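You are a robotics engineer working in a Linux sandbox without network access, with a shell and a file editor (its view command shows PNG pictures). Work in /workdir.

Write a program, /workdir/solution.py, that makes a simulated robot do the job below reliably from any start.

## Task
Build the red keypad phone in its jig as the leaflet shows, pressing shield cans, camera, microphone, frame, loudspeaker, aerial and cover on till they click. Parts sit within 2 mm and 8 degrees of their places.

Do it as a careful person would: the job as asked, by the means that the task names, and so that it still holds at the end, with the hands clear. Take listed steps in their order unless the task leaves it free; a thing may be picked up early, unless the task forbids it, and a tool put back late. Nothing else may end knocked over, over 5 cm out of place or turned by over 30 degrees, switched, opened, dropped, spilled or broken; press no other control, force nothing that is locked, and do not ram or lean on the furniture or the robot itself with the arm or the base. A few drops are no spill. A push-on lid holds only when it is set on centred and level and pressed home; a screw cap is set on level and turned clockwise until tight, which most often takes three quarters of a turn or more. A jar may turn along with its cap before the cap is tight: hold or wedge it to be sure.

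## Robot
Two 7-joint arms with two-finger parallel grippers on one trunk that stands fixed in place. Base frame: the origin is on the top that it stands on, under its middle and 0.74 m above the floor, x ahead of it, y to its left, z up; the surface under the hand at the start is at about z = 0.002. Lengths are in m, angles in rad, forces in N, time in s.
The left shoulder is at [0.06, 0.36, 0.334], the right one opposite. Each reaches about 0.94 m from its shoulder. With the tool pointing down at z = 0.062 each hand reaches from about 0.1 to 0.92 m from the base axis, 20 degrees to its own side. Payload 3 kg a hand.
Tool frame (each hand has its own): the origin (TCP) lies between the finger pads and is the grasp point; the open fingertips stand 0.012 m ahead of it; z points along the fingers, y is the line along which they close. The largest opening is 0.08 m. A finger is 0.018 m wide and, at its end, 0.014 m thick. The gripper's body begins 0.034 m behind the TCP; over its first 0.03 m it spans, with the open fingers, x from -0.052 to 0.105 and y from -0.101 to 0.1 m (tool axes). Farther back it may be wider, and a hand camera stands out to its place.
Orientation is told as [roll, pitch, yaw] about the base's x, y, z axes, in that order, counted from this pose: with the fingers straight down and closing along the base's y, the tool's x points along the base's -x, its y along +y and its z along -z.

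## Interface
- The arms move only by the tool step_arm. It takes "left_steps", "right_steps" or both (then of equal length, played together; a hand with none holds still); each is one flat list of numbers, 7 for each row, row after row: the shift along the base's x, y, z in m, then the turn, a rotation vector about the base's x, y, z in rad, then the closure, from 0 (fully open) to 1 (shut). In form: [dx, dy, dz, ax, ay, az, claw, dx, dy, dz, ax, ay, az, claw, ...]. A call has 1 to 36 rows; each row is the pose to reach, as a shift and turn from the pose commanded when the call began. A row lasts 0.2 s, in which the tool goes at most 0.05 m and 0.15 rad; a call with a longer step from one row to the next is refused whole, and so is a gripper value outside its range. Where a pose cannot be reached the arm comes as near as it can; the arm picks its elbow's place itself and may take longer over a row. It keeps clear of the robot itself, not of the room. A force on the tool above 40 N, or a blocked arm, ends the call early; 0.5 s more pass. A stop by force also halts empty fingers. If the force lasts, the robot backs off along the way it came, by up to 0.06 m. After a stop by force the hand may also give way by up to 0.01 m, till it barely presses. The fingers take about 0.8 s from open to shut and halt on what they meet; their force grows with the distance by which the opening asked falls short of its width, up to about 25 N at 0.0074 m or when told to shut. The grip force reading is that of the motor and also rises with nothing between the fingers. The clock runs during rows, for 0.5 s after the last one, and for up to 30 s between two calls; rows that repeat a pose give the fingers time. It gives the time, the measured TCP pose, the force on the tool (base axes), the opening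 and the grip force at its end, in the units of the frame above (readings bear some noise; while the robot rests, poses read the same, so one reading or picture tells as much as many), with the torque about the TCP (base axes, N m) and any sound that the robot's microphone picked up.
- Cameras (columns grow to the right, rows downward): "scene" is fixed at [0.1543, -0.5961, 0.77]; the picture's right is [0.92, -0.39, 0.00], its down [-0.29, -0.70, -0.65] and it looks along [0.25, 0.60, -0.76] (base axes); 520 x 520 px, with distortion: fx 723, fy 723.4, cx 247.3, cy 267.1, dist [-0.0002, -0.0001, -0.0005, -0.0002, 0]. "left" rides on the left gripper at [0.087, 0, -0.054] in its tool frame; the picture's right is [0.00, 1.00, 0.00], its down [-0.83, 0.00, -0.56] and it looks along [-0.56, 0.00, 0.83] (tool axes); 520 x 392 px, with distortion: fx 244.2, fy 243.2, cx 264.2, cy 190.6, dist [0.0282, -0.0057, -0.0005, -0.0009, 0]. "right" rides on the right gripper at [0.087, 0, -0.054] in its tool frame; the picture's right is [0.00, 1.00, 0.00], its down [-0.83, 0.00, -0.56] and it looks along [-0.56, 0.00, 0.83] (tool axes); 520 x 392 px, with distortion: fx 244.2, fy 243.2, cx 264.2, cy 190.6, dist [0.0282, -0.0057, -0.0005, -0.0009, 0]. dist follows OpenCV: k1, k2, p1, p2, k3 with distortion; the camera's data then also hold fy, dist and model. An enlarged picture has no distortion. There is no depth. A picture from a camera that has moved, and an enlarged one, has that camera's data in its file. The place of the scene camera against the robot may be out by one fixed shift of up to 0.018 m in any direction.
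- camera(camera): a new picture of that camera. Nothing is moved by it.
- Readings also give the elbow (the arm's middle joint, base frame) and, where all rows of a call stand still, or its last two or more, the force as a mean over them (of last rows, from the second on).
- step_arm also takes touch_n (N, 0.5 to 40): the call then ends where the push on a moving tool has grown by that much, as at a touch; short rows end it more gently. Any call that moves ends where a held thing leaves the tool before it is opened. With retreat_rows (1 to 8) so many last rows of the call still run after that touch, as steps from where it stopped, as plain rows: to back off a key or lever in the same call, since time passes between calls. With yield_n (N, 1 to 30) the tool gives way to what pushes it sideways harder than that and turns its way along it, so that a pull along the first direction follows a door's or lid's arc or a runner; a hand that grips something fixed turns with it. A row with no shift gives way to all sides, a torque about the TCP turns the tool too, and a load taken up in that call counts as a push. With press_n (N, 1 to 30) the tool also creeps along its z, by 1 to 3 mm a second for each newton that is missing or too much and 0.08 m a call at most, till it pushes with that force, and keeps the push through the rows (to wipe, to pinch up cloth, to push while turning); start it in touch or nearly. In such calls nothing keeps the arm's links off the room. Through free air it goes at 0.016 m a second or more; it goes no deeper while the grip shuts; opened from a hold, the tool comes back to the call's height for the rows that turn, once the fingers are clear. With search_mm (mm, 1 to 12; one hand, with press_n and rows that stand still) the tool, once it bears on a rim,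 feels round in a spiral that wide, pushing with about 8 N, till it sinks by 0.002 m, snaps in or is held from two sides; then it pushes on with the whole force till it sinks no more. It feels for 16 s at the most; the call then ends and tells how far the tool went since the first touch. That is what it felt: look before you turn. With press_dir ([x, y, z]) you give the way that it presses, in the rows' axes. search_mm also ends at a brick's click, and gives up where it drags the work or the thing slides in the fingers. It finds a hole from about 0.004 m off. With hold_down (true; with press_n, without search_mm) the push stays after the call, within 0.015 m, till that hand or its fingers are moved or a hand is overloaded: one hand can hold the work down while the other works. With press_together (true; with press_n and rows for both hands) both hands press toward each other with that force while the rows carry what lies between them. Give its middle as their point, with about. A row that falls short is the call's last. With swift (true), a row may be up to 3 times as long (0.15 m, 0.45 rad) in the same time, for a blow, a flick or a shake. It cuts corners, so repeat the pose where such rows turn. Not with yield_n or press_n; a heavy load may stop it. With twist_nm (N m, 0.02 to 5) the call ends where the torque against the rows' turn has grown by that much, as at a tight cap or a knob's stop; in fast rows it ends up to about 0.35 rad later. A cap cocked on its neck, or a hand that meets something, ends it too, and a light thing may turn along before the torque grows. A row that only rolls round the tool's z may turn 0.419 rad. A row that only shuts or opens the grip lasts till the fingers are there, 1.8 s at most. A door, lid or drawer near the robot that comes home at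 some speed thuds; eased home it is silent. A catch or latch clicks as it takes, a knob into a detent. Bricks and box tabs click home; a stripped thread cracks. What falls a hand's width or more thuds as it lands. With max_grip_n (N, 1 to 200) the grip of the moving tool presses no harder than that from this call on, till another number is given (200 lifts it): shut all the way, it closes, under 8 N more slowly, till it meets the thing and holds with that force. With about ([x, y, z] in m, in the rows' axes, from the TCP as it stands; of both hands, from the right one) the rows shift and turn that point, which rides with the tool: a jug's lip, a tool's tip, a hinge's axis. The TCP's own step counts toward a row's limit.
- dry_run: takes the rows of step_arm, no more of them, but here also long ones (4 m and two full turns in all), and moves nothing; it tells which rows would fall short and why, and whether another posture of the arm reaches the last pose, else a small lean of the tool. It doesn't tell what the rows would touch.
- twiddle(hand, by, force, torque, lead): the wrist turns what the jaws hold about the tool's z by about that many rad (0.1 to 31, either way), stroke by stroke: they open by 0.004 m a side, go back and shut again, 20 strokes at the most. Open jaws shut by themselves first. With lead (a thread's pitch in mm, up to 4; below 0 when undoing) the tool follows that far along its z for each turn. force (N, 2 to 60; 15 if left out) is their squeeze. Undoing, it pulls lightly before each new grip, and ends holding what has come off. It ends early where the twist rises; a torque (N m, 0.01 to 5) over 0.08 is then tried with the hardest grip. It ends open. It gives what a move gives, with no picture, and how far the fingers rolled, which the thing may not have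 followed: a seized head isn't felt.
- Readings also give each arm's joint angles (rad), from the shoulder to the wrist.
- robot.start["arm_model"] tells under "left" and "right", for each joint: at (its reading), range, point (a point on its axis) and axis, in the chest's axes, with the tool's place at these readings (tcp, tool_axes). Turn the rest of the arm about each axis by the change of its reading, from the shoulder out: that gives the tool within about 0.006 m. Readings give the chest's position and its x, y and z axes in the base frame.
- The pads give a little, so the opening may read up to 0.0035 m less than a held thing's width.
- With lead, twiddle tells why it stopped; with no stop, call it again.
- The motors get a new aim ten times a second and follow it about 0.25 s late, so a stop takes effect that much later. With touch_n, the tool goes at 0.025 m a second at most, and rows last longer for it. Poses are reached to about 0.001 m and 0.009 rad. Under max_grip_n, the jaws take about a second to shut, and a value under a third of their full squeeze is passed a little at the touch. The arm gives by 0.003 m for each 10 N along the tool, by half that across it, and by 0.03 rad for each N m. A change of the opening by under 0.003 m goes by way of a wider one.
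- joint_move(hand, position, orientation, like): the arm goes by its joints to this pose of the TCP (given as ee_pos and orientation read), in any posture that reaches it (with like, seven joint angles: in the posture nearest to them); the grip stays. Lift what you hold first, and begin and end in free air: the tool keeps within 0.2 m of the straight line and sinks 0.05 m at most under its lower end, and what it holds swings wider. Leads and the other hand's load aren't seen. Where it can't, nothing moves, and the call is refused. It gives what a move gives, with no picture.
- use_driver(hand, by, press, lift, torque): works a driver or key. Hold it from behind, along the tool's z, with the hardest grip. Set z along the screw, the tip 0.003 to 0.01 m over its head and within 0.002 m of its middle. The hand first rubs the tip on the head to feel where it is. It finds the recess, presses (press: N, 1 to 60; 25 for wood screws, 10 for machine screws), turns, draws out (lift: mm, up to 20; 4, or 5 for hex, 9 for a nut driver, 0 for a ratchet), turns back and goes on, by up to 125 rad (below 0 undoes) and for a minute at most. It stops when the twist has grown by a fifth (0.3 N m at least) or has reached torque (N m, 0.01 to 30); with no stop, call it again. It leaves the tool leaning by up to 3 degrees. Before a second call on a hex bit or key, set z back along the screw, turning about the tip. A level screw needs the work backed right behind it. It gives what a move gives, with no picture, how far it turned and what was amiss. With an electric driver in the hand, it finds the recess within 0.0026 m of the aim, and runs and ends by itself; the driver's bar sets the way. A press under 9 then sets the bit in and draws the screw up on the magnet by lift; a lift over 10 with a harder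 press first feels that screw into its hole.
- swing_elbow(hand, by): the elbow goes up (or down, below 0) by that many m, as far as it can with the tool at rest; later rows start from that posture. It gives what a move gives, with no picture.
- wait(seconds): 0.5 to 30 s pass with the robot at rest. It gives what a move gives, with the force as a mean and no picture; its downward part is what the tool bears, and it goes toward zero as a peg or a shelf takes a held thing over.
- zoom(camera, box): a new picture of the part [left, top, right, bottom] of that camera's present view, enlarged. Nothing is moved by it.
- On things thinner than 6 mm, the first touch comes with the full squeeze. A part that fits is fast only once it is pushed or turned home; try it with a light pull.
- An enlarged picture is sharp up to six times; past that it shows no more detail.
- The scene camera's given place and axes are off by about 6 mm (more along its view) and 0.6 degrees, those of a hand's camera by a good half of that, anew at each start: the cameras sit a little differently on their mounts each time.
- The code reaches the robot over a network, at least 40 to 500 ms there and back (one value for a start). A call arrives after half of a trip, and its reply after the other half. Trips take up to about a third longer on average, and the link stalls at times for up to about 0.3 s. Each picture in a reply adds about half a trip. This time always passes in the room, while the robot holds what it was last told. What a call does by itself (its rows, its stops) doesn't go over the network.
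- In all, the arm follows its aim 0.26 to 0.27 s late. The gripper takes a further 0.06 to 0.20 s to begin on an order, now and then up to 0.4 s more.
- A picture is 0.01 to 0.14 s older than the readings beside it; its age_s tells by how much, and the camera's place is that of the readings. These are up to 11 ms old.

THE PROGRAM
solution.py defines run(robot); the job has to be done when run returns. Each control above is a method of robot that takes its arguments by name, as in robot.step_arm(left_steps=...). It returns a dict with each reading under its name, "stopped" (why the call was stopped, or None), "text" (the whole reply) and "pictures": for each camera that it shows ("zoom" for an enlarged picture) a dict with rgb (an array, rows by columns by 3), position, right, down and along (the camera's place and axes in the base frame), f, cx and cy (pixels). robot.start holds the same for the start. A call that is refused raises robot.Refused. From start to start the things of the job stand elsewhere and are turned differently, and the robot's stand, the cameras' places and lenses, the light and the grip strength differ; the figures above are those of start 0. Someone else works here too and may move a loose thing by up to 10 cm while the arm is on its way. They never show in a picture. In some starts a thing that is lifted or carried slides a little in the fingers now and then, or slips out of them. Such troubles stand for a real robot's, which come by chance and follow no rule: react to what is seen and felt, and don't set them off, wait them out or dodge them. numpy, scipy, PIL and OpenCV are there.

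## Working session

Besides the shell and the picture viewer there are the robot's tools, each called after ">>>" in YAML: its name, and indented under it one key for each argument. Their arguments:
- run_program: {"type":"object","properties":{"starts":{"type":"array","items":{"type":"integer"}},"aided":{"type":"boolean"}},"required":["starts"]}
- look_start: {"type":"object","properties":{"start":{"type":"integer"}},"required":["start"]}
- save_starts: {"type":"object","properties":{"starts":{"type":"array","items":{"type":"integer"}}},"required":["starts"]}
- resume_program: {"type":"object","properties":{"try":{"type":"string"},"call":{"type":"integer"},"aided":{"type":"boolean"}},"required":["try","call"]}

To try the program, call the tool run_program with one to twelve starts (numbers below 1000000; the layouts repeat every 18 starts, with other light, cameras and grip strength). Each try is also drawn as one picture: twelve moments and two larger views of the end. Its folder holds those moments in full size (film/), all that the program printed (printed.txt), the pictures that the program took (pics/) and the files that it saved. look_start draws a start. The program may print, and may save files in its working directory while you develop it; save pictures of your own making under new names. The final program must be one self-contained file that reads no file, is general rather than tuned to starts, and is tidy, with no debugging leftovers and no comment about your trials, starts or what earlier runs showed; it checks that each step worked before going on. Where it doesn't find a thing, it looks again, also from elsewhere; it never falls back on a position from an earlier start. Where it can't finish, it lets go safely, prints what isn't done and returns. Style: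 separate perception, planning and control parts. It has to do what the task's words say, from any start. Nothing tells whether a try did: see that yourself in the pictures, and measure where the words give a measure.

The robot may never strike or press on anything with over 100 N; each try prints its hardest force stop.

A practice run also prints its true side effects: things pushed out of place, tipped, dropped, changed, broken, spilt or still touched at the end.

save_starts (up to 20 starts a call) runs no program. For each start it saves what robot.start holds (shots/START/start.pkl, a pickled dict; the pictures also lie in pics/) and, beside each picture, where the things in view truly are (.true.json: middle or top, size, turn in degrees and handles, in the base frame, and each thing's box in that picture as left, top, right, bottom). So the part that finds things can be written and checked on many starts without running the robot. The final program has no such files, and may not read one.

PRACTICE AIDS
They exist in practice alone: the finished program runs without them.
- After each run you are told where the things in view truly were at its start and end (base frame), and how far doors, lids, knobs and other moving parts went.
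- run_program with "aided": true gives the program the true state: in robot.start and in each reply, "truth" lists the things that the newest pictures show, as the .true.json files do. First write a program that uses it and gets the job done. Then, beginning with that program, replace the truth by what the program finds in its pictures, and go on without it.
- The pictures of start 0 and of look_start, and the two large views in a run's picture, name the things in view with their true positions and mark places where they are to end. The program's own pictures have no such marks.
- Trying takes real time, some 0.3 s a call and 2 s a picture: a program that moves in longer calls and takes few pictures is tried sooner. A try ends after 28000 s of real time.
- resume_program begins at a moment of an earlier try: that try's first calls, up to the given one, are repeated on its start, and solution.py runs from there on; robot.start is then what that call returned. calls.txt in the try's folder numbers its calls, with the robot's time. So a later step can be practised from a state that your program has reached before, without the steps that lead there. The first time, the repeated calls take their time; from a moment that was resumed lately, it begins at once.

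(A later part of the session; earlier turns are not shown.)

```bash
cd /workdir && cat src/f_task.py
```

```text
# ======================================================================================
# Planning: grasps
# ======================================================================================

FULL_OPENING = 80.2
SPARE = 5.0  # by which the open fingers are wider than the part


def tip_line(x):
    """How far ahead of the TCP the rounded fingertip reaches, across its width."""
    return TIP - np.interp(np.abs(x), [5.8, 7.3, 8.8], [0, 1, 2.5])


def finger_points(narrow, wide):
    """The undersides of both fingertips, over a range of openings, in the tool's frame."""
    x = np.linspace(-8.8, 8.8, 19)
    y = np.arange(narrow / 2, wide / 2 + 14.2, 0.7)
    x, y = (grid.ravel() for grid in np.meshgrid(x, np.r_[-y, y]))
    return np.c_[x, y, tip_line(x)]


def depths_in(things, ground, points):
    """How deep the points lie under the top of the things or the ground; negative where they are clear."""
    depths = ground.height_at(points) - points[:, 2]
    for model, T in things:
        if np.linalg.norm(T[:2, 3] - points[0, :2]) < model.radius + 130:
            local = apply(inverse(T), points)
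            depths = np.maximum(depths, model.height_at(local) - local[:, 2])
    return depths


def depth_in(things, ground, points):
    return depths_in(things, ground, points).max()


def backed(T, distance):
    return shifted(T, -distance * T[:3, 2])


def hover(T, height=TRAVEL_HEIGHT):
    return at_height(backed(T, 10), max(height, T[2, 3] + 8))


def carrying_height(things, points, tools):
    """The height of the TCP at which the points, in the frame of each of the tool poses, pass over all things."""
    top = max(top_of(model, T) for model, T in things)
    return max(top, 18) + 5 - min((points @ T[2, :3]).min() for T in tools)


def turned_about(point, turn):
    return pose(point) @ pose(turn=turn) @ pose(-np.array(point))


@dataclass
class Grasp:
    grip: Grip
    width: float
    opening: float
    turn: float  # by which a symmetric part is taken round
    hold: np.ndarray  # the tool's pose on the turned part, once that is in the fingers
    skew: np.ndarray  # from there to the tool's pose while the fingers close
    cost: float
    hand: object = None
    grounded: bool = False  # the part is so thin that the fingertips must touch what it lies on

    @property
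    def squeeze(self):
        """By how much the opening asked for falls short of the width; the fingers are never told to shut."""
        return min(self.grip.squeeze, self.width - 4.3)

    def tool_at(self, T):
        return T @ flat(0, 0, 0, self.turn) @ self.hold @ self.skew


def tool_on(grip, shift, tip, flip):
    """The tool's pose square on a part, with the fingertips at the height tip."""
    if grip.axis == ACROSS:
        return tool_down(0, shift, tip + TIP, flip + np.pi / 2)
    return tool_down(shift, 0, tip + TIP, flip)


def fitting_grasps(part):
    """The ways to hold a part for fitting it. Skewed ones keep the hand's body off a thing beside the part."""
    symmetry = part.model.symmetry or 8
    for (rank, grip), step, flip in itertools.product(enumerate(part.grips), range(symmetry), (0, np.pi)):
        width, turn = part.model.size[grip.axis], 2 * np.pi * step / symmetry
        for shift in grip.shifts:
            hold = tool_on(grip, shift, grip.tip, flip)
            dislike = (abs(shift) - abs(grip.shifts[0])) / 10 + 3 * rank + 5 * bool(step and part.tray)
            yield Grasp(grip, width, width + SPARE, turn, hold, np.eye(4), dislike)
            yield Grasp(grip, width, width + SPARE / 2, turn, hold, np.eye(4), dislike + 3)
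            for side, roll in itertools.product((-1, 1), (0, 0.05, 0.1)) if part.model.radius > 60 else ():
                skew = turned_about((0, 0, TIP), (side * roll, 0, 0)) @ pose((0, side * (37.5 - width / 2), 0))
                yield Grasp(grip, width, FULL_OPENING, turn, hold, skew, dislike + 2 + 20 * roll)


def leaning_grasps(part):
    """Further ways, for a part that lies aslant or out of easy reach. They only serve to lay it on the mat."""
    for grip, flip in itertools.product(part.grips, (0, np.pi)):
        width, length = part.model.size[[grip.axis, 1 - grip.axis]]
        x, y, z = -(part.pose @ tool_on(grip, 0, 0, flip))[2, :3]
        roll, pitch = -np.arcsin(y), np.arctan2(x, z)  # these would set the tool upright
        leans = np.r_[np.radians([0, -15, 15, -30, 30, -45, 45]), [pitch, pitch / 2] if abs(pitch) > 0.04 else []]
        shifts = (0, -length / 4, length / 4) if tilt_of(part.pose) > 0.04 else (0,)
        for shift, lean, share in itertools.product(shifts, leans, (0, 0.5, 1) if abs(roll) > 0.04 else (0,)):
            corner = np.array([-np.clip(22 * lean, -5.5, 5.5), 0, TIP])
            hold = tool_on(grip, shift, -3 - TIP, flip) @ pose(turn=(0, lean, 0)) @ pose(-corner)
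            dislike = 1 + 4 * abs(lean - pitch) + 12 * abs(share * roll) + abs(shift) / 5
            yield Grasp(grip, width, width + SPARE + 1, 0.0, hold, turned_about((0, 0, TIP), (share * roll, 0, 0)), dislike)


def pad_contact(model, axis, tool):
    """The area of the pad that meets less of the part; the tool's pose is in the part's frame."""
    length, height = model.size[1 - axis], model.patches[0].z
    sides = np.mgrid[-1:1:2j, -length / 2 + 0.25:length / 2:0.5, 0.1:height:0.2].reshape(3, 2, -1).T
    sides[..., 0] *= model.size[axis] / 2
    x, _, z = apply(inverse(tool), sides[..., [axis, 1 - axis, 2]]).T
    return 0.1 * np.sum((np.abs(x) < 8.8) & (z < tip_line(x)) & (z > -5.3), axis=1).min()


def make_room(part, grasp, T, things, ground):
    """Raises the grasp until the fingers clear all round the part at T. Tells how much of a full hold is left."""
    tool = grasp.tool_at(T)
    depth = depth_in(things, ground, apply(tool, finger_points(grasp.width, grasp.opening + 1)))
    grasp.grounded = part.model.patches[0].z < 2 and depth > -0.3
    lift = depth - 0.1 if grasp.grounded else max(0, depth + 0.3)
    grasp.hold = raised(grasp.hold, lift / T[2, 2])
    full = min(part.model.size[1 - grasp.grip.axis], 14) * min(part.model.patches[0].z, 2.2)
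    share = min(1, pad_contact(part.model, grasp.grip.axis, grasp.hold @ grasp.skew) / full)
    grasp.cost += 0.3 * lift + 10 * (1 - share)
    grasp.cost += sum(4 for failed in part.failed_grasps if np.abs(failed - tool)[:3, :3].max() < 0.2)
    return share


def release_pose(part, grasp, held, T, things, ground):
    """Where the tool lets go of a part that is to lie at T; held is the part's pose in the tool's frame."""
    exact = T @ inverse(held)
    turn = rotvec(exact @ inverse(levelled_tool(exact)))
    limit = 0.35 if part.model.radius > 20 or tilt_of(grasp.hold @ FINGERS_DOWN) > 0.1 else 0.0
    tool = pose(turn=turn * min(1, limit / (np.linalg.norm(turn) + 1e-9))) @ levelled_tool(exact)
    tool = shifted(tool, T[:3, 3] - (tool @ held)[:3, 3])
    outline = part.model.patches[0].outline
    sag = T[2, 3] - apply(tool @ held, np.c_[outline, 0 * outline[:, 0]])[:, 2].min()
    depth = depth_in(things, ground, apply(tool, finger_points(grasp.width, grasp.width + SPARE)))
    return raised(tool, max(depth, sag - 0.5) + 0.5)


def best_grasp(part, start, goal, hands, things, ground, leaning=False):
    """The cheapest grasp that takes the part from start to goal; None if there is none. The goal may be None."""
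    best, bound = None, 30.0
    grasps = [*fitting_grasps(part), *(leaning_grasps(part) if leaning else ())]
    grasps = [grasp for grasp in grasps if make_room(part, grasp, start, things, ground) > (0.2 if leaning else 0.65)]
    for grasp in sorted(grasps, key=lambda grasp: grasp.cost):
        if grasp.cost >= bound:
            break
        stops = [grasp.tool_at(start)]
        if goal is not None:
            stops.append(release_pose(part, grasp, inverse(grasp.hold), goal, things, ground))
            grasp.cost += 0.6 * ((stops[1] @ inverse(grasp.hold))[2, 3] - goal[2, 3])
        for hand in hands:
            cost = grasp.cost + hand.reluctance
            for tool in stops:
                cost += hand.planner.effort([hover(tool), tool]) if cost < bound else 0
            if cost < bound:
                best, bound = replace(grasp, hand=hand, cost=cost), cost
    return best


def roomier_place(part, things, ground):
    """The nearest pose to which a hemmed-in part can be slid so that the fingers get round it; None if there is none."""
    things = [(model, T) for model, T in things if apart(T, part.pose) < model.radius + part.model.radius + 50]
    foot = part.model.rim(flat(0, 0, 0.8))
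    steps = np.mgrid[-24:25:1.5, -24:25:1.5, -1.6:1.61:0.1].reshape(3, -1).T
    steps = steps[np.argsort(np.linalg.norm(steps * [1, 1, 10], axis=1))]
    for spare in (SPARE + 6, SPARE + 1.5):
        fingers = [apply(tool_on(grip, 0, max(grip.tip, 0.8), 0), finger_points(width, width + spare)[::2])
                   for grip in part.grips for width in [part.model.size[grip.axis]]]
        for x, y, turn in steps:
            T = levelled(part.pose) @ flat(x, y, 0, turn)
            if (all(depth_in(things, ground, apply(between(levelled(part.pose), T, share), foot)) < 0 for share in (1, 0.5))
                    and any(depth_in(things, ground, apply(T, points)) < 0 for points in fingers)):
                return T
    return None


def fingertip_on(hands, spot, axis):
    """A hand and its pose for setting the shut fingers on a spot, side by side along the axis."""
    yaw = np.pi / 2 if axis == ACROSS else 0
    return cheapest([(hand.reluctance + abs(wrap(yaw_of(spot) + yaw + flip - hand.yaw)) / 3, hand,
                      spot @ tool_down(0, 0, TIP + 1.2, yaw + flip)) for hand in hands for flip in (0, np.pi)])


def free_places(part, near, things, ground, room):
    """Poses on the bare blue mat with room for the part and the fingers, the nearest first."""
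    bare = ground.blue_mat & (room.distance(ground.points) > 15)
    for model, T in things:
        bare &= ~covers(model, T, ground.points, 3)
    half = part.model.size[:2] / 2 + np.where(part.model.size[:2] < 80, 22, 4)
    patch = np.mgrid[-1:1:13j, -1:1:13j, 0:1].reshape(3, -1).T * [*half, 0]
    spots = ground.points[::6, ::6][bare[::6, ::6]]
    for spot in spots[np.argsort(np.linalg.norm(spots - near[:3, 3], axis=1))]:
        for turn in (0, np.pi / 2, -np.pi / 2, np.pi):
            T = flat(*spot, yaw_of(near) + turn)
            if bare[ground.cell_of(apply(T, patch))].all():
                yield T


# ======================================================================================
# Planning: where to look from, and where to wait
# ======================================================================================

STATION_HEIGHT = 340.0
STATIONS = [(130, -30), (130, 250), (-70, 250), (-70, -310), (130, -310), (-70, -30)]  # from the jig's middle


def camera_at(position, yaw, pitch=0.0):
    T = flat(0, 0, 0, yaw) @ pose(turn=(0, pitch, 0)) @ FINGERS_DOWN
    return shifted(T, position - apply(T, NOMINAL_MOUNT[:3, 3]))


def cheapest(options):
    """Of (cost, hand, tool pose) options, the hand and pose that are best once the arm's effort is added."""
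    best, bound = None, np.inf
    for cost, hand, T in sorted(options, key=lambda option: option[0]):
        if cost < bound:
            cost += hand.planner.effort([T])
            if cost < bound:
                best, bound = (hand, T), cost
    return best


def station(hands, x, y):
    """A hand and its pose for a wide look down on the spot."""
    options = []
    for hand, dx, yaw in itertools.product(hands, (0, 30, -40), (0, -0.45, 0.45)):
        T = camera_at(np.array([x + dx, y, STATION_HEIGHT]), yaw, 0.42)
        far = np.linalg.norm(T[:2, 3] - hand.planner.kinematics.shoulder[:2])
        options.append((abs(dx) / 30 + 2 * abs(yaw) + min(hand.reluctance, 1) + far / 300, hand, T))
    return cheapest(options)


def vantage(hand, point, yaw, height, slant, unlike=None):
    """A pose from which the camera sees the point from about this height and angle to the vertical.

    The line of sight differs from that of the view named unlike.
    """
    options = []
    for turn, lower, tip, pitch, aside in itertools.product(
            (0, -0.5, 0.5, -1, 1, -1.6, 1.6, -2.3, 2.3, np.pi), (0, 0.2, -0.3), (0, -0.2, 0.25), (0, 0.3, 0.55, -0.2),
            (0, -0.55, 0.55) if slant < 0.4 else (0,)):
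        sight = apply(flat(0, 0, 0, yaw + turn), (-np.tan(slant + tip), aside, 1))
        T = camera_at(point + height * (1 - lower) * sight, yaw + turn, pitch)
        if (T[2, 3] > TRAVEL_HEIGHT - 1 and 0.1 < slant + tip + pitch < 1.05
                and (unlike is None or unit(sight) @ unit(unlike.camera[:3, 3] - point) < 0.93)):
            options.append((2 * abs(turn) + 8 * (abs(lower) + abs(tip) + abs(pitch) + abs(aside)), hand, T))
    best = cheapest(options)


def calibration_poses(hand, jig):
    """Near and far looks at the jig from many sides."""
    towards = jig.pose[:3, 3] - hand.planner.kinematics.shoulder
    poses = []
    for i, turn in enumerate(np.linspace(-2.5, 2.5, 11)):
        yaw = np.arctan2(towards[1], towards[0]) + turn
        for height, slant in [(205, 0.17), (115, 0.65)][::1 if i % 2 else -1] + [(150, 0.85)]:
            back = np.array([np.cos(yaw), np.sin(yaw), 0]) * np.tan(slant)
            T = camera_at(jig.pose[:3, 3] + height * (UP - back), yaw)
            if hand.planner.effort([T]) < 7.5:
                poses.append(T)
                break
    return poses


def parking(hand, work):
    """A pose and a posture to wait in, which leave the other arm room over the place of work."""
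    planner, options = hand.planner, []
    x, y, _ = planner.kinematics.shoulder
    column = np.array([[(*work, z, 60) for z in (100, 200, 300)]])
    for angle, height in itertools.product(np.radians([60, 45, 30, 15, 0, -15]), (430, 600)):
        T = tool_down(x + 320 * np.cos(angle), y + np.sign(y) * 320 * np.sin(angle), height, np.sign(y) * angle)
        q, cost = planner.postures(T)
        if len(q):
            crowding = np.maximum(120 - gaps(planner.body(q[cost.argmin()])[0][:, None], column), 0).sum()
            options.append((cost.min() - 2 * angle + height / 500 + crowding / 30, T, q[cost.argmin()]))
    return min(options, key=lambda option: option[0])[1:]
```

```bash
cd /workdir && cat src/g_hand.py
```

```text
# ======================================================================================
# Control
# ======================================================================================

MOST_ROWS = 36
BLOCKED = 6.0  # newtons against the fingers where they should be free


class Trouble(Exception):
    """A step did not work; the job looks again and tries anew."""


class Refusal(Trouble):
    """The robot has not carried out a call."""


class Link:
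    """Makes the calls to the robot, and keeps the latest readings and what was heard."""

    def __init__(self, robot):
        self.robot, self.reply, self.sounds = robot, robot.start, set()

    def call(self, control, **arguments):
        try:
            reply = getattr(self.robot, control)(**arguments)
        except self.robot.Refused as refusal:
            raise Refusal(f"{control} was refused: {refusal}") from None
        self.sounds.update(sound.strip() for sound in (reply.get("heard") or "").split(","))
        if "clock" in reply and "left_ee_pos" in reply:
            self.reply = reply
        return reply

    def has_heard(self, sound):
        """Whether the sound has come since this was last asked."""
        heard = sound in self.sounds
        self.sounds.discard(sound)
        return heard


class Hand:
    """One arm with its gripper and camera."""

    def __init__(self, side, link, room):
        self.side, self.link = side, link
        chest = np.eye(4)
        chest[:3, :3] = Rotation.from_matrix(np.array(link.reply["chest axes"]).T).as_matrix()
        chest[:3, 3] = 1000 * np.array(link.reply["chest position"])
        scene_camera = 1000 * np.array(link.reply["pictures"]["scene"]["position"])
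        self.planner = Planner(Kinematics(link.reply["arm_model"][side], chest), room, chest[:3, 3], scene_camera)
        self.eye = Eye()
        self.asked_opening = FULL_OPENING
        self.reluctance = 0.0  # to use this hand rather than the other
        self.swaying = False

    def reading(self, name):
        return np.array(self.link.reply[f"{self.side}_{name}"])

    @property
    def joints(self):
        return self.reading("joint angles")

    @property
    def tool(self):
        turn = Rotation.from_euler("xyz", self.reading("orientation")).as_rotvec()
        return pose(1000 * self.reading("ee_pos"), turn) @ FINGERS_DOWN

    @property
    def yaw(self):
        return yaw_of(self.tool @ FINGERS_DOWN)

    @property
    def opening(self):
        return 1000 * float(self.reading("width"))

    @property
    def push(self):
        return float(self.reading("contact_force")[2])

    def rows(self, shifts, openings=None, yaws=0.0, **options):
        """Runs rows of shifts and turns from the present pose. Tells why it stopped, if it did."""
        openings = np.broadcast_to(self.asked_opening if openings is None else openings, len(shifts))
        turns = np.outer(np.broadcast_to(yaws, len(shifts)), UP)
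        rows = np.c_[np.array(shifts) / 1000, turns, np.clip(1 - openings / FULL_OPENING, 0, 1)]
        self.asked_opening = openings[-1]
        return self.link.call("step_arm", **{f"{self.side}_steps": rows.ravel().tolist()}, **options)["stopped"]

    def shift(self, shift, pace=45.0, **options):
        """Moves in a straight line, by about the pace in each row."""
        count = min(int(np.linalg.norm(shift) / pace) + 1, MOST_ROWS)
        return self.rows(np.arange(1, count + 1)[:, None] / count * np.array(shift), **options)

    def set_opening(self, opening, rows=1):
        if abs(opening - self.asked_opening) > 0.5:
            self.rows(np.zeros((rows, 3)), np.linspace(self.opening, min(opening, FULL_OPENING), rows + 1)[1:])

    def move_joints(self, T, like):
        """One even turn of the joints. False if the robot refuses it."""
        orientation = Rotation.from_matrix((T @ FINGERS_DOWN)[:3, :3]).as_euler("xyz")
        try:
            reply = self.link.call("joint_move", hand=self.side, position=(T[:3, 3] / 1000).tolist(),
                                   orientation=orientation.tolist(), like=np.array(like).tolist())
        except Refusal:
            log("refused")
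            return False
        if reply["stopped"]:
            raise Trouble(reply["stopped"])
        return True

    def move_near(self, T):
        """A short move that keeps the arm's posture."""
        self.swaying = False
        if not self.move_joints(T, self.joints):
            stopped = self.shift(T[:3, 3] - self.tool[:3, 3], pace=5)
            if stopped:
                raise Trouble(stopped)

    def rise(self):
        if self.tool[2, 3] < self.planner.floor - 1.5:
            self.move_near(at_height(self.tool, self.planner.floor))

    def follow(self, goal, T=None, splits=3):
        """Turns the joints evenly to the goal, where the tool is at T. What is refused whole is tried in halves."""
        if self.move_joints(self.planner.kinematics.forward(goal)[2][0] if T is None else T, goal):
            return True
        if not splits:
            self.planner.shun(goal)
        return splits and self.follow((self.joints + goal) / 2, None, splits - 1) and self.follow(goal, T, splits - 1)

    def go(self, *poses):
        """Travels to the first pose, in a posture from which the others can be reached."""
        if np.abs(poses[0] - self.tool)[:3, :3].max() < 0.1 and np.linalg.norm(poses[0][:3, 3] - self.tool[:3, 3]) < 2:
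            return
        self.rise()
        self.swaying = True
        for _ in range(4):
            way = self.planner.way_to(self.joints, poses)
            if way is None:
                break
            if all(self.follow(q) for q in way[:-1]) and self.follow(way[-1], poses[0]):
                return
        raise Trouble(f"the {self.side} hand finds no way")

    def settle(self, T, sideways, upward):
        """Comes down to a near pose, anew until the arm lands within the tolerances. False if it meets something."""
        for attempt in range(7):
            self.move_near(raised(T, 2.5))
            if self.push < BLOCKED:
                self.move_near(T)
            if self.push >= BLOCKED:
                return False
            within = np.array([sideways, sideways, upward]) + 0.03 * attempt
            if np.all(np.abs(self.tool - T)[:3, 3] < within + 0.2) and np.all(np.abs(self.steady_tool() - T)[:3, 3] < within):
                break
        return True

    def steady_tool(self):
        return self.zoom(PICTURE / 2, 6).tool

    def holds(self, width, squeeze):
        return width - squeeze + 0.7 < self.opening < width + 2.5 and self.reading("grasp_force") > 1.5

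    def let_go(self):
        """Whatever went before: sets down what the fingers hold, and rises."""
        if len(self.planner.load) and self.reading("grasp_force") > 1.5:
            self.shift((0, 0, TIP - self.tool[2, 3]), pace=4, touch_n=3)
        self.planner.carry()
        if self.tool[2, 3] < TRAVEL_HEIGHT - 6:
            self.set_opening(min(self.opening + 4, FULL_OPENING))
            self.shift((0, 0, TRAVEL_HEIGHT - self.tool[2, 3]), pace=10)

    def press(self, most):
        """Presses down in small steps until the force is reached or a click is heard. Tells whether one was."""
        self.link.call("wait", seconds=0.5)
        idle = self.push
        for _ in range(20):
            self.rows([(0, 0, -0.45), (0, 0, -0.9), (0, 0, -0.9), (0, 0, -0.9)])
            log("    press z %.2f F %.1f" % (self.tool[2, 3] - TIP, self.push - idle))
            if self.link.has_heard("snap"):
                return True
            if self.push - idle > most - 2:
                break
        return False

    def touch_down(self, force):
        """Sinks till the fingertips bear on what lies under them."""
        self.rows(np.zeros((8, 3)), press_n=force, press_dir=[0, 0, -1])
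        log("    touch z %.2f F %.1f" % (self.tool[2, 3] - TIP, self.push))

    def drag(self, shift, turn, wiggle=0.0):
        """Bears lightly on what lies under the fingers, moves and turns with it, and lifts off."""
        self.touch_down(2)
        shares, angles = np.r_[np.linspace(0, 1, 22), np.ones(MOST_ROWS - 22)], np.linspace(0, 2 * np.pi, 10)
        shifts = np.outer(shares, shift)
        shifts[22:32, :2] += wiggle * np.c_[np.cos(angles), np.sin(angles)]
        self.rows(shifts, yaws=turn * shares**1.5, press_n=2, press_dir=[0, 0, -1])
        log("    drag z %.2f F %.1f" % (self.tool[2, 3] - TIP, self.push))
        self.shift((0, 0, 8), pace=4)

    def zoom(self, middle, power):
        if self.swaying:
            self.link.call("wait", seconds=0.5)
            self.swaying = False
        half = PICTURE / 2 / power
        middle = np.clip(middle, half, PICTURE - half)
        box = np.clip(np.r_[middle - half, middle + half], 0, np.tile(PICTURE, 2))
        picture = self.link.call("zoom", camera=self.side, box=box.tolist())["pictures"]["zoom"]
        if power == 1:
            self.eye.balance(picture["rgb"])
        return View(picture, self.eye, self.eye.tool_pose(picture, self.tool), self.opening)

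    def look(self, point, radius):
        """A picture of a ball round the point."""
        local = apply(inverse(self.tool @ self.eye.mount), point)
        middle = PICTURE / 2 + NOMINAL_FOCAL * local[:2] / local[2]
        return self.zoom(middle, np.clip(PICTURE[1] / 2 * local[2] / NOMINAL_FOCAL / (radius + 0.03 * local[2]), 1.05, 6))

    def overview(self):
        """The whole picture, and four enlarged ones that cover the bench below."""
        return self.zoom(PICTURE / 2, 1), [self.zoom(np.array(middle), 2.6)
                                           for middle in itertools.product((166, 358), (76, 218))]


class Arms:
    """Both hands. One works while the other waits out of the way."""

    def __init__(self, link, room):
        self.hands = [Hand(side, link, room) for side in ("left", "right")]
        self.unfit, self.parking, self.working = [], {}, None

    def other(self, hand):
        return self.hands[hand is self.hands[0]]

    def choose_parking(self, work):
        for hand in self.hands:
            hand.planner.other = NOBODY
            self.parking[hand] = parking(hand, work)

    def free(self):
        """The hands, for planning as if each had the other one parked."""
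        for hand in self.hands:
            other = self.other(hand)
            hand.planner.other = other.planner.body(self.parking[other][1])
        return self.hands

    def park(self, hand):
        other, T = self.other(hand), self.parking[hand][0]
        hand.planner.other = other.planner.body(other.joints)
        if np.linalg.norm(T[:3, 3] - hand.tool[:3, 3]) > 20:
            hand.go(T)

    def use(self, hand):
        other = self.other(hand)
        self.park(other)
        hand.planner.other = other.planner.body(other.joints)
        self.working = hand
        hand.reluctance, other.reluctance = 0.0, 1.5 + 20 * (other in self.unfit)
        return hand
```

```bash
cd /workdir && cat src/h_job.py
```

```text
# ======================================================================================
# The job
# ======================================================================================

WALLS = (425.0, 525.0)  # the far and the left wall are no nearer than this to the jig's middle
LEAFLET = 170.0  # nor is the leaflet's foot
STEEP_VIEW, SIDE_VIEW = (205, 0.17), (115, 0.7)  # the camera's height over a thing, and its angle to the vertical


class Builder:
    def __init__(self, robot):
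        self.link, self.room, self.bench = Link(robot), Room(), Bench()
        self.arms = Arms(self.link, self.room)

    # ---------------------------------------------------------------- looking round

    def assume_room(self, far_wall, left_wall, leaflet):
        slope = LEAFLET_SLOPE * (self.room.ground[..., 0] - leaflet)
        self.room.furnish(far_wall, left_wall, np.clip(slope, 0, TALLEST))

    def overview(self, x, y):
        """A wide picture of the bench round the spot, and enlarged ones."""
        choice = station(self.arms.free(), x, y)
        if choice is None:
            raise Trouble("no hand gets to a place to look from")
        hand = self.arms.use(choice[0])
        hand.set_opening(FULL_OPENING)
        hand.go(choice[1])
        return hand.overview()

    @staticmethod
    def sheet(tiles):
        return Sheet(tiles, tiles[0].camera[:3, 3] + [10, 0, 0], np.array([220, 300]), 0.55)

    def survey(self):
        """Finds the jig, looks at the whole bench, calibrates the cameras, and finds all that lies there."""
        left, right = (hand.tool[1, 3] for hand in self.arms.hands)
        for hand in self.arms.hands:
            hand.shift((min(0, 400 - hand.tool[0, 3]), 0, 380 - hand.tool[2, 3]))
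        self.assume_room(690, max(left + 150, 530), 430)
        self.arms.choose_parking((300, (left + right) / 2))
        looks = []
        for aside in (50, -200, 250, 50):
            look = self.attempt(self.overview, 250, (left + right) / 2 + aside)
            looks += [look] if look else []
            if look and self.bench.find_jig([self.sheet(look[1])]):
                break
        else:
            raise Trouble("the jig is not to be seen")
        x, y = self.bench.jig.pose[:2, 3]
        self.assume_room(x + WALLS[0], y + WALLS[1], x + LEAFLET)
        self.arms.choose_parking((x, y))
        looks += filter(None, [self.attempt(self.overview, x + dx, y + dy) for dx, dy in STATIONS[:-1]])
        for hand in sorted(self.arms.hands, key=lambda hand: hand.reluctance):
            self.calibrate(hand)
        self.bench.take_stock([self.sheet(tiles) for _, tiles in looks])
        self.bench.ground = Ground([wide for wide, _ in looks])
        heights = self.bench.ground.tall_things(self.bench.things(), self.room.ground)
        self.room.furnish(x + WALLS[0], y + WALLS[1], heights)
        return True

    def look_at_jig(self, hand, T):
        self.arms.use(hand).go(T)
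        if not len(hand.eye.blues):
            hand.zoom(PICTURE / 2, 1)
        return hand.look(self.bench.jig.pose[:3, 3] + 10 * UP, 75)

    def calibrate(self, hand):
        jig = self.bench.jig
        self.arms.free()
        views = list(filter(None, [self.attempt(self.look_at_jig, hand, T) for T in calibration_poses(hand, jig)]))
        result = calibrate(jig.model, jig.pose, views) if len(views) > 2 else None
        log("calibrated", hand.side, len(views), result and (desc(result.pose), "sup %.2f" % result.support), (inverse(NOMINAL_MOUNT) @ hand.eye.mount)[:3, 3], 1000 * rotvec(inverse(NOMINAL_MOUNT) @ hand.eye.mount), "%.4f" % hand.eye.focal_gain, np.std(hand.eye.differences or [[0]], axis=0)[:3])
        keep("calibration_" + hand.side, views, jig=jig.pose)
        if result and result.support > 0.5:
            jig.pose = result.pose
        else:
            self.arms.unfit.append(hand)
            hand.reluctance += 20

    def search(self, part):
        """Takes the next lead for a part that is not where it was thought to be, or looks for new ones."""
        if part.leads:
            part.pose = part.leads.pop(0)
            return
        middle = self.bench.jig.pose[:2, 3]
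        near = middle if part.pose is None else part.pose[:2, 3]
        sheets = []
        for spot in sorted(middle + np.array(STATIONS), key=lambda spot: np.linalg.norm(spot - near)):
            look = self.attempt(self.overview, *spot)
            if look:
                sheets.insert(0, self.sheet(look[1]))
                if self.bench.find_part(part, sheets[:1], 0.5):
                    return
        if not self.bench.find_part(part, sheets, 0.2):
            raise Trouble(f"the {part.name} is not to be seen")

    # ---------------------------------------------------------------- measuring

    @staticmethod
    def look_from(hand, point, yaw, height, slant, unlike=None):
        T = vantage(hand, point, yaw, height, slant, unlike)
        if T is None:
            raise Trouble(f"the {hand.side} hand cannot look there")
        hand.go(T)

    @staticmethod
    def look_at(hand, part, T, spare=3.0):
        return hand.look(apply(T, (0, 0, part.model.size[2] / 2)), min(1.1 * part.model.radius + spare, 70 + spare))

    def pin_down(self, part, hand, yaw):
        """Measures a loose part from two sides. Returns the pictures; None if they do not show it clearly."""
        model, thought = part.model, part.pose
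        yaw += (0, 1.6, -1.6)[part.misses % 3]
        hand.set_opening(FULL_OPENING)
        self.look_from(hand, thought[:3, 3], yaw, STEEP_VIEW[0], max(STEEP_VIEW[1], model.radius / 260))
        views = [self.look_at(hand, part, thought, 14)]
        as_thought = fit(model, thought, views)
        leads = sightings(model, [close_sheet(views[0], model, thought, 16)], thought[2, 3])
        merit, T = max([(as_thought.score**3, as_thought.pose), *leads], key=lambda lead: lead[0])
        log("   steep %.2f" % as_thought.score**3, ["%.2f" % score for score, _ in leads], desc(inverse(thought) @ T))
        keep("steep_" + part.name, views[:merit < 0.3], T=thought)
        score = 0.0
        if merit > 0.12:
            T = model.turned_to(T, yaw_of(thought))
            self.look_from(hand, T[:3, 3], yaw, *SIDE_VIEW, unlike=views[0])
            views.append(self.look_at(hand, part, T, 10))
            cover = self.bench.neighbours(part, T)
            result = measure(model, T, views, cover)
            score = result.score
            log("   found", desc(result.pose), "sup %.2f like %.2f" % (result.support, result.likeness))
            keep("found_" + part.name, views, T=T, result=result.pose)
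            if score > 0.6 - 0.07 * part.doubts:
                levels = part.rest, np.median(self.bench.heights_under(part, result.pose))
                part.pose = model.turned_to(laid_flat(model, result.pose, views, levels, cover), yaw_of(thought))
                part.misses, part.doubts, part.leads = 0, 0, []
                return views
        part.misses += 1
        part.doubts = (part.doubts + 1) % 3 if score > 0.25 + 0.15 * part.doubts else 0
        if not part.doubts:
            self.search(part)
        return None

    def inspect(self, part):
        """Measures a part that has been let go at its place, and the parts that carry it. False if it is not there."""
        hand, looks = self.arms.working, []
        hand.rise()
        hand.set_opening(FULL_OPENING)
        for height, slant in (SIDE_VIEW, STEEP_VIEW):
            if looks or apart(hand.tool, part.place) > 45 or hand.tool[2, 3] > TRAVEL_HEIGHT + 10:
                self.look_from(hand, part.place[:3, 3], hand.yaw, height, slant, looks[0][0] if looks else None)
            looks.append([self.look_at(hand, part, part.place, 6)])
            if part.model.radius < 60:
                looks[-1].append(hand.look(raised(self.bench.jig.pose, 20)[:3, 3], 62))
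        keep("set_" + part.name, [*looks[0], *looks[1]], place=part.place, cover=[(p.name, p.pose) for p in self.bench.parts if p.fitted])
        part.pose = part.place
        self.bench.measure_hosts(part, looks)
        result = measure(part.model, part.place, [looks[1][0], looks[0][0]], self.bench.neighbours(part, part.place))
        part.pose = result.pose if result.score > 0.35 else part.place
        log("   RESULT", part.name, (inverse(part.place) @ part.model.turned_to(result.pose, yaw_of(part.place)))[:3, 3], np.degrees(rotvec(inverse(part.place) @ part.model.turned_to(result.pose, yaw_of(part.place)))), "misfit %.2f %.2f" % misfit(part), "sup %.2f like %.2f" % (result.support, result.likeness))
        return result.score > 0.35

    def in_hand(self, hand, part, held):
        """The part's pose in the tool's frame."""
        view = self.look_at(hand, part, hand.tool @ held)
        result = measure_held(part.model, view, held)
        log("   held", (inverse(held) @ result.pose)[:3, 3], np.degrees(rotvec(inverse(held) @ result.pose)), "sup %.2f" % result.support, "w %.2f" % hand.opening)
        keep("held_" + part.name, [view], held=held, result=result.pose)
        return result.pose

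    # ---------------------------------------------------------------- handling

    def pick(self, part, grasp):
        """Grips and lifts the part; returns its pose in the tool's frame."""
        hand, tool = grasp.hand, grasp.tool_at(part.pose)
        part.failed_grasps.append(tool)
        hand.go(hover(tool), tool)
        hand.set_opening(grasp.opening)
        hand.move_near(backed(tool, 8))
        if not hand.settle(raised(tool, 1.3 * grasp.grounded), 0.6, 0.3 if 2 < part.model.patches[0].z < 4.2 else 0.6):
            raise Trouble(f"the fingers meet something beside the {part.name}")
        if grasp.grounded:
            hand.touch_down(1)
        view = self.look_at(hand, part, part.pose)
        cover = self.bench.neighbours(part, part.pose)
        last = fit(part.model, part.pose, [view], 1.5, LEVEL, cover, part.pose)
        log("   before grip", (inverse(part.pose) @ last.pose)[:3, 3], "sup %.2f" % last.support, "F %.1f" % hand.push)
        if last.support < 0.4 or apart(last.pose, part.pose) > 1.6:
            keep("moved_" + part.name, [view], T=part.pose)
            raise Trouble(f"the {part.name} has moved")
        lying = last.pose
        held = inverse(grasp.hold) if grasp.opening > 80 else inverse(view.tool) @ lying @ flat(0, 0, 0, grasp.turn)
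        hand.set_opening(grasp.width - grasp.squeeze, rows=8)
        hand.move_near(backed(hand.tool, 10))
        if not hand.holds(grasp.width, grasp.squeeze):
            raise Trouble(f"the {part.name} is not in the fingers")
        if part.tray and lying[2, 3] > 10 and not covers(self.bench.jig.model, self.bench.jig.pose, lying[:3, 3]):
            self.bench.stands.append((part.model, at_height(levelled(lying), 13.3 - part.model.size[2])))
        return held

    def lay(self, part, grasp, held, goal):
        """Carries the part to the goal and lets it go."""
        hand, things = grasp.hand, self.bench.things(but=[part])

        def release():
            return release_pose(part, grasp, held, goal, things, self.bench.ground)

        load = np.vstack([part.model.rim(held)[::4], finger_points(grasp.width, grasp.width)[::40]])
        hand.planner.carry(load, carrying_height(things, load, (hand.tool, release())))
        try:
            hand.rise()
            held = self.in_hand(hand, part, held)
            hand.go(hover(release(), hand.planner.floor), release())
            hand.move_near(raised(release(), 5))
            held = self.in_hand(hand, part, held)
            if not any(hand.settle(raised(release(), spare), 0.3, 0.5) for spare in (0, 1.2, 2.4)):
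                raise Trouble(f"the {part.name} meets something")
            log("   release at", (inverse(goal) @ release() @ held)[:3, 3], "F %.1f" % hand.push)
        finally:
            part.pose = hand.tool @ held @ flat(0, 0, 0, -grasp.turn)
        hand.set_opening(grasp.width + SPARE - 1)
        hand.planner.carry()
        hand.move_near(raised(hand.tool, 12))

    def carry(self, part, grasp, goal):
        """Takes the part to the goal. If that fails while it is still in the fingers, it is laid back."""
        origin = part.pose @ flat(0, 0, 0, grasp.turn)
        held = self.pick(part, grasp)
        try:
            self.lay(part, grasp, held, goal)
        except Trouble:
            if grasp.hand.holds(grasp.width, grasp.squeeze):
                self.lay(part, grasp, held, origin)
            else:
                part.placed = misfit(part)[0] < 3
                self.bench.drop(part)
            raise
        part.failed_grasps.pop()

    def plan(self, part, goal, leaning=False):
        things = self.bench.things(but=[part])
        self.room.strew(things, self.bench.ground)
        return best_grasp(part, part.pose, goal, self.arms.free(), things, self.bench.ground, leaning)

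    def plan_aside(self, part):
        """A grasp and a free place on the mat from which the part can be fitted."""
        things, ground, tried = self.bench.things(but=[part]), self.bench.ground, []
        if self.plan(part, None, leaning=True):
            for goal in free_places(part, part.place, self.bench.things(), ground, self.room):
                if len(tried) > 24:
                    break
                if all(apart(goal, T) > 50 or abs(wrap(yaw_of(goal) - yaw_of(T))) > 1 for T in tried):
                    tried.append(goal)
                    onward = best_grasp(part, goal, part.place, self.arms.free(), things, ground)
                    grasp = onward and self.plan(part, goal, leaning=True)
                    if grasp:
                        return grasp, goal
        return None, None

    def move(self, part, aside=False):
        """Takes the part to its place, or else to the mat. Tells whether it has gone to its place."""
        views = None
        for _ in range(10):
            if part.pose is None:
                self.search(part)
            grasp, goal = None if aside else self.plan(part, part.mouth), part.mouth
            direct = grasp is not None
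            if not direct:
                grasp, goal = self.plan_aside(part)
            log("  plan", part.name, desc(part.pose), "direct" if direct else "aside", grasp and (grasp.hand.side, grasp.grip.axis, "cost %.1f open %.0f turn %.0f" % (grasp.cost, grasp.opening, np.degrees(grasp.turn)), desc(grasp.hold @ grasp.skew @ FINGERS_DOWN)))
            if views and not grasp and lies_near_place(part):
                self.nudge(part)
                return True
            if views and not grasp:
                goal = roomier_place(part, self.bench.things(but=[part]), self.bench.ground)
                if goal is None or apart(goal, part.pose) + abs(wrap(yaw_of(goal) - yaw_of(part.pose))) < 0.05:
                    raise Trouble(f"there is no way to grip the {part.name}")
                log("  slide to", desc(goal))
                self.slide(part, goal)
                return False
            if views and grasp.hand.eye is views[0].eye:
                self.arms.use(grasp.hand)
                self.carry(part, grasp, goal)
                return direct
            views = self.pin_down(part, *self.onlooker(part, grasp))
        raise Trouble(f"the {part.name} cannot be pinned down")

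    def onlooker(self, part, grasp):
        """The hand that is to measure the part, and its yaw."""
        if grasp:
            return self.arms.use(grasp.hand), yaw_of(grasp.tool_at(part.pose) @ FINGERS_DOWN)
        options = [(hand.reluctance, hand, vantage(hand, part.pose[:3, 3], 0.0, *SIDE_VIEW)) for hand in self.arms.free()]
        choice = cheapest([option for option in options if option[2] is not None])
        if choice is None:
            raise Trouble(f"the {part.name} is out of reach")
        return self.arms.use(choice[0]), yaw_of(choice[1] @ FINGERS_DOWN)

    def reach_for(self, spot, axis):
        """Brings the shut fingers of a hand just over the spot."""
        choice = fingertip_on(self.arms.free(), spot, axis)
        if choice is None:
            raise Trouble("no hand gets there")
        hand, T = choice
        self.arms.use(hand).go(hover(T), T)
        hand.set_opening(0)
        hand.move_near(T)
        return hand

    def slide(self, part, goal, wiggle=0.0):
        """Slides the part to the goal under the shut fingers."""
        start = levelled(part.pose)
        spot = part.press.spot if part.press else (0, 0, part.model.size[2])
        hand = self.reach_for(start @ pose(spot), np.argmax(part.model.size[:2]))
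        hand.drag((goal[:3, 3] - start[:3, 3]) * [1, 1, 0], wrap(yaw_of(goal) - yaw_of(start)), wiggle)
        part.pose = goal

    def nudge(self, part):
        """Eases a part that lies on the rim of its pocket into it."""
        part.pose = part.model.turned_to(part.pose, yaw_of(part.place))
        self.slide(part, part.place, wiggle=0.8)
        part.nudges, part.presses = part.nudges + 1, 0

    def press(self, part, check=True):
        """Presses the part home with the shut fingers, harder each time."""
        hand = self.reach_for(raised(part.place, CLICK_RISE) @ pose(part.press.spot), part.press.axis)
        part.clicked = hand.press(part.press.force * (1 + part.presses / 2)) or not check
        part.presses = 0 if part.clicked else part.presses + 1
        hand.shift((0, 0, 8), pace=4)
        if not part.clicked:
            raise Trouble(f"the {part.name} has not clicked")

    def secure_host(self, part):
        """Presses the part's host home again if it has been heard to pop."""
        host = part.host
        if isinstance(host, Part) and host.press and (self.link.has_heard("pop") or not host.clicked):
            host.clicked = False
            self.press(host, check=host.presses < 2)

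    def bring(self, part):
        """One step toward laying the part into its place."""
        if part.pose is None:
            self.search(part)
        blocker = self.bench.blocker(part)
        if blocker:
            self.move(blocker, aside=True)
        else:
            part.placed, part.presses = self.move(part), 0

    def seat(self, part):
        """Checks a part that was let go at its place. Tells whether it lies well; if not, it is eased in or given up."""
        seen = self.inspect(part)
        if seen and lies_in_place(part) and part.presses < 2:
            return True
        part.placed = seen and lies_near_place(part) and part.nudges % 3 < 2
        if part.placed:
            self.nudge(part)
        else:
            part.nudges += seen
            print(f"the {part.name} has not gone into its place")
        return False

    def install(self, part):
        """One try at getting the part into its place. True once it is there."""
        if not part.placed:
            self.bring(part)
        if not part.placed:
            return False
        part.clicked = part.clicked or self.link.has_heard("snap") and part.press is not None
        if not part.clicked and not self.seat(part):
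            return False
        self.secure_host(part)
        if part.press:
            if not part.clicked:
                self.press(part)
            self.secure_host(part)
            if self.inspect(part) and misfit(part)[1] > CLICK_RISE - 0.3:
                self.press(part, check=False)
                self.secure_host(part)
        part.fitted = True
        part.pose = at_height(levelled(part.pose), part.place[2, 3])
        return True

    def attempt(self, step, *arguments):
        """Runs a step. If it runs into trouble, the hands let go and the result is None."""
        try:
            return step(*arguments)
        except Trouble as trouble:
            print(trouble)
            for hand in self.arms.hands:
                hand.let_go()
            return None

    def build(self):
        for part in self.bench.loose():
            log("==", part.name, "clock", self.link.reply["clock"])
            self.link.has_heard("snap")
            if not any(self.attempt(self.install, part) for _ in range(16)):
                return

    def finish(self):
        for hand in self.arms.hands:
            self.attempt(self.arms.park, hand)
        missing = [part.name for part in self.bench.loose()]
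        print("Not fitted: " + ", ".join(missing) if missing else "The phone is built.")
        log("clock", self.link.reply["clock"])


def run(robot):
    builder = Builder(robot)
    if builder.attempt(builder.survey):
        builder.build()
    builder.finish()
```

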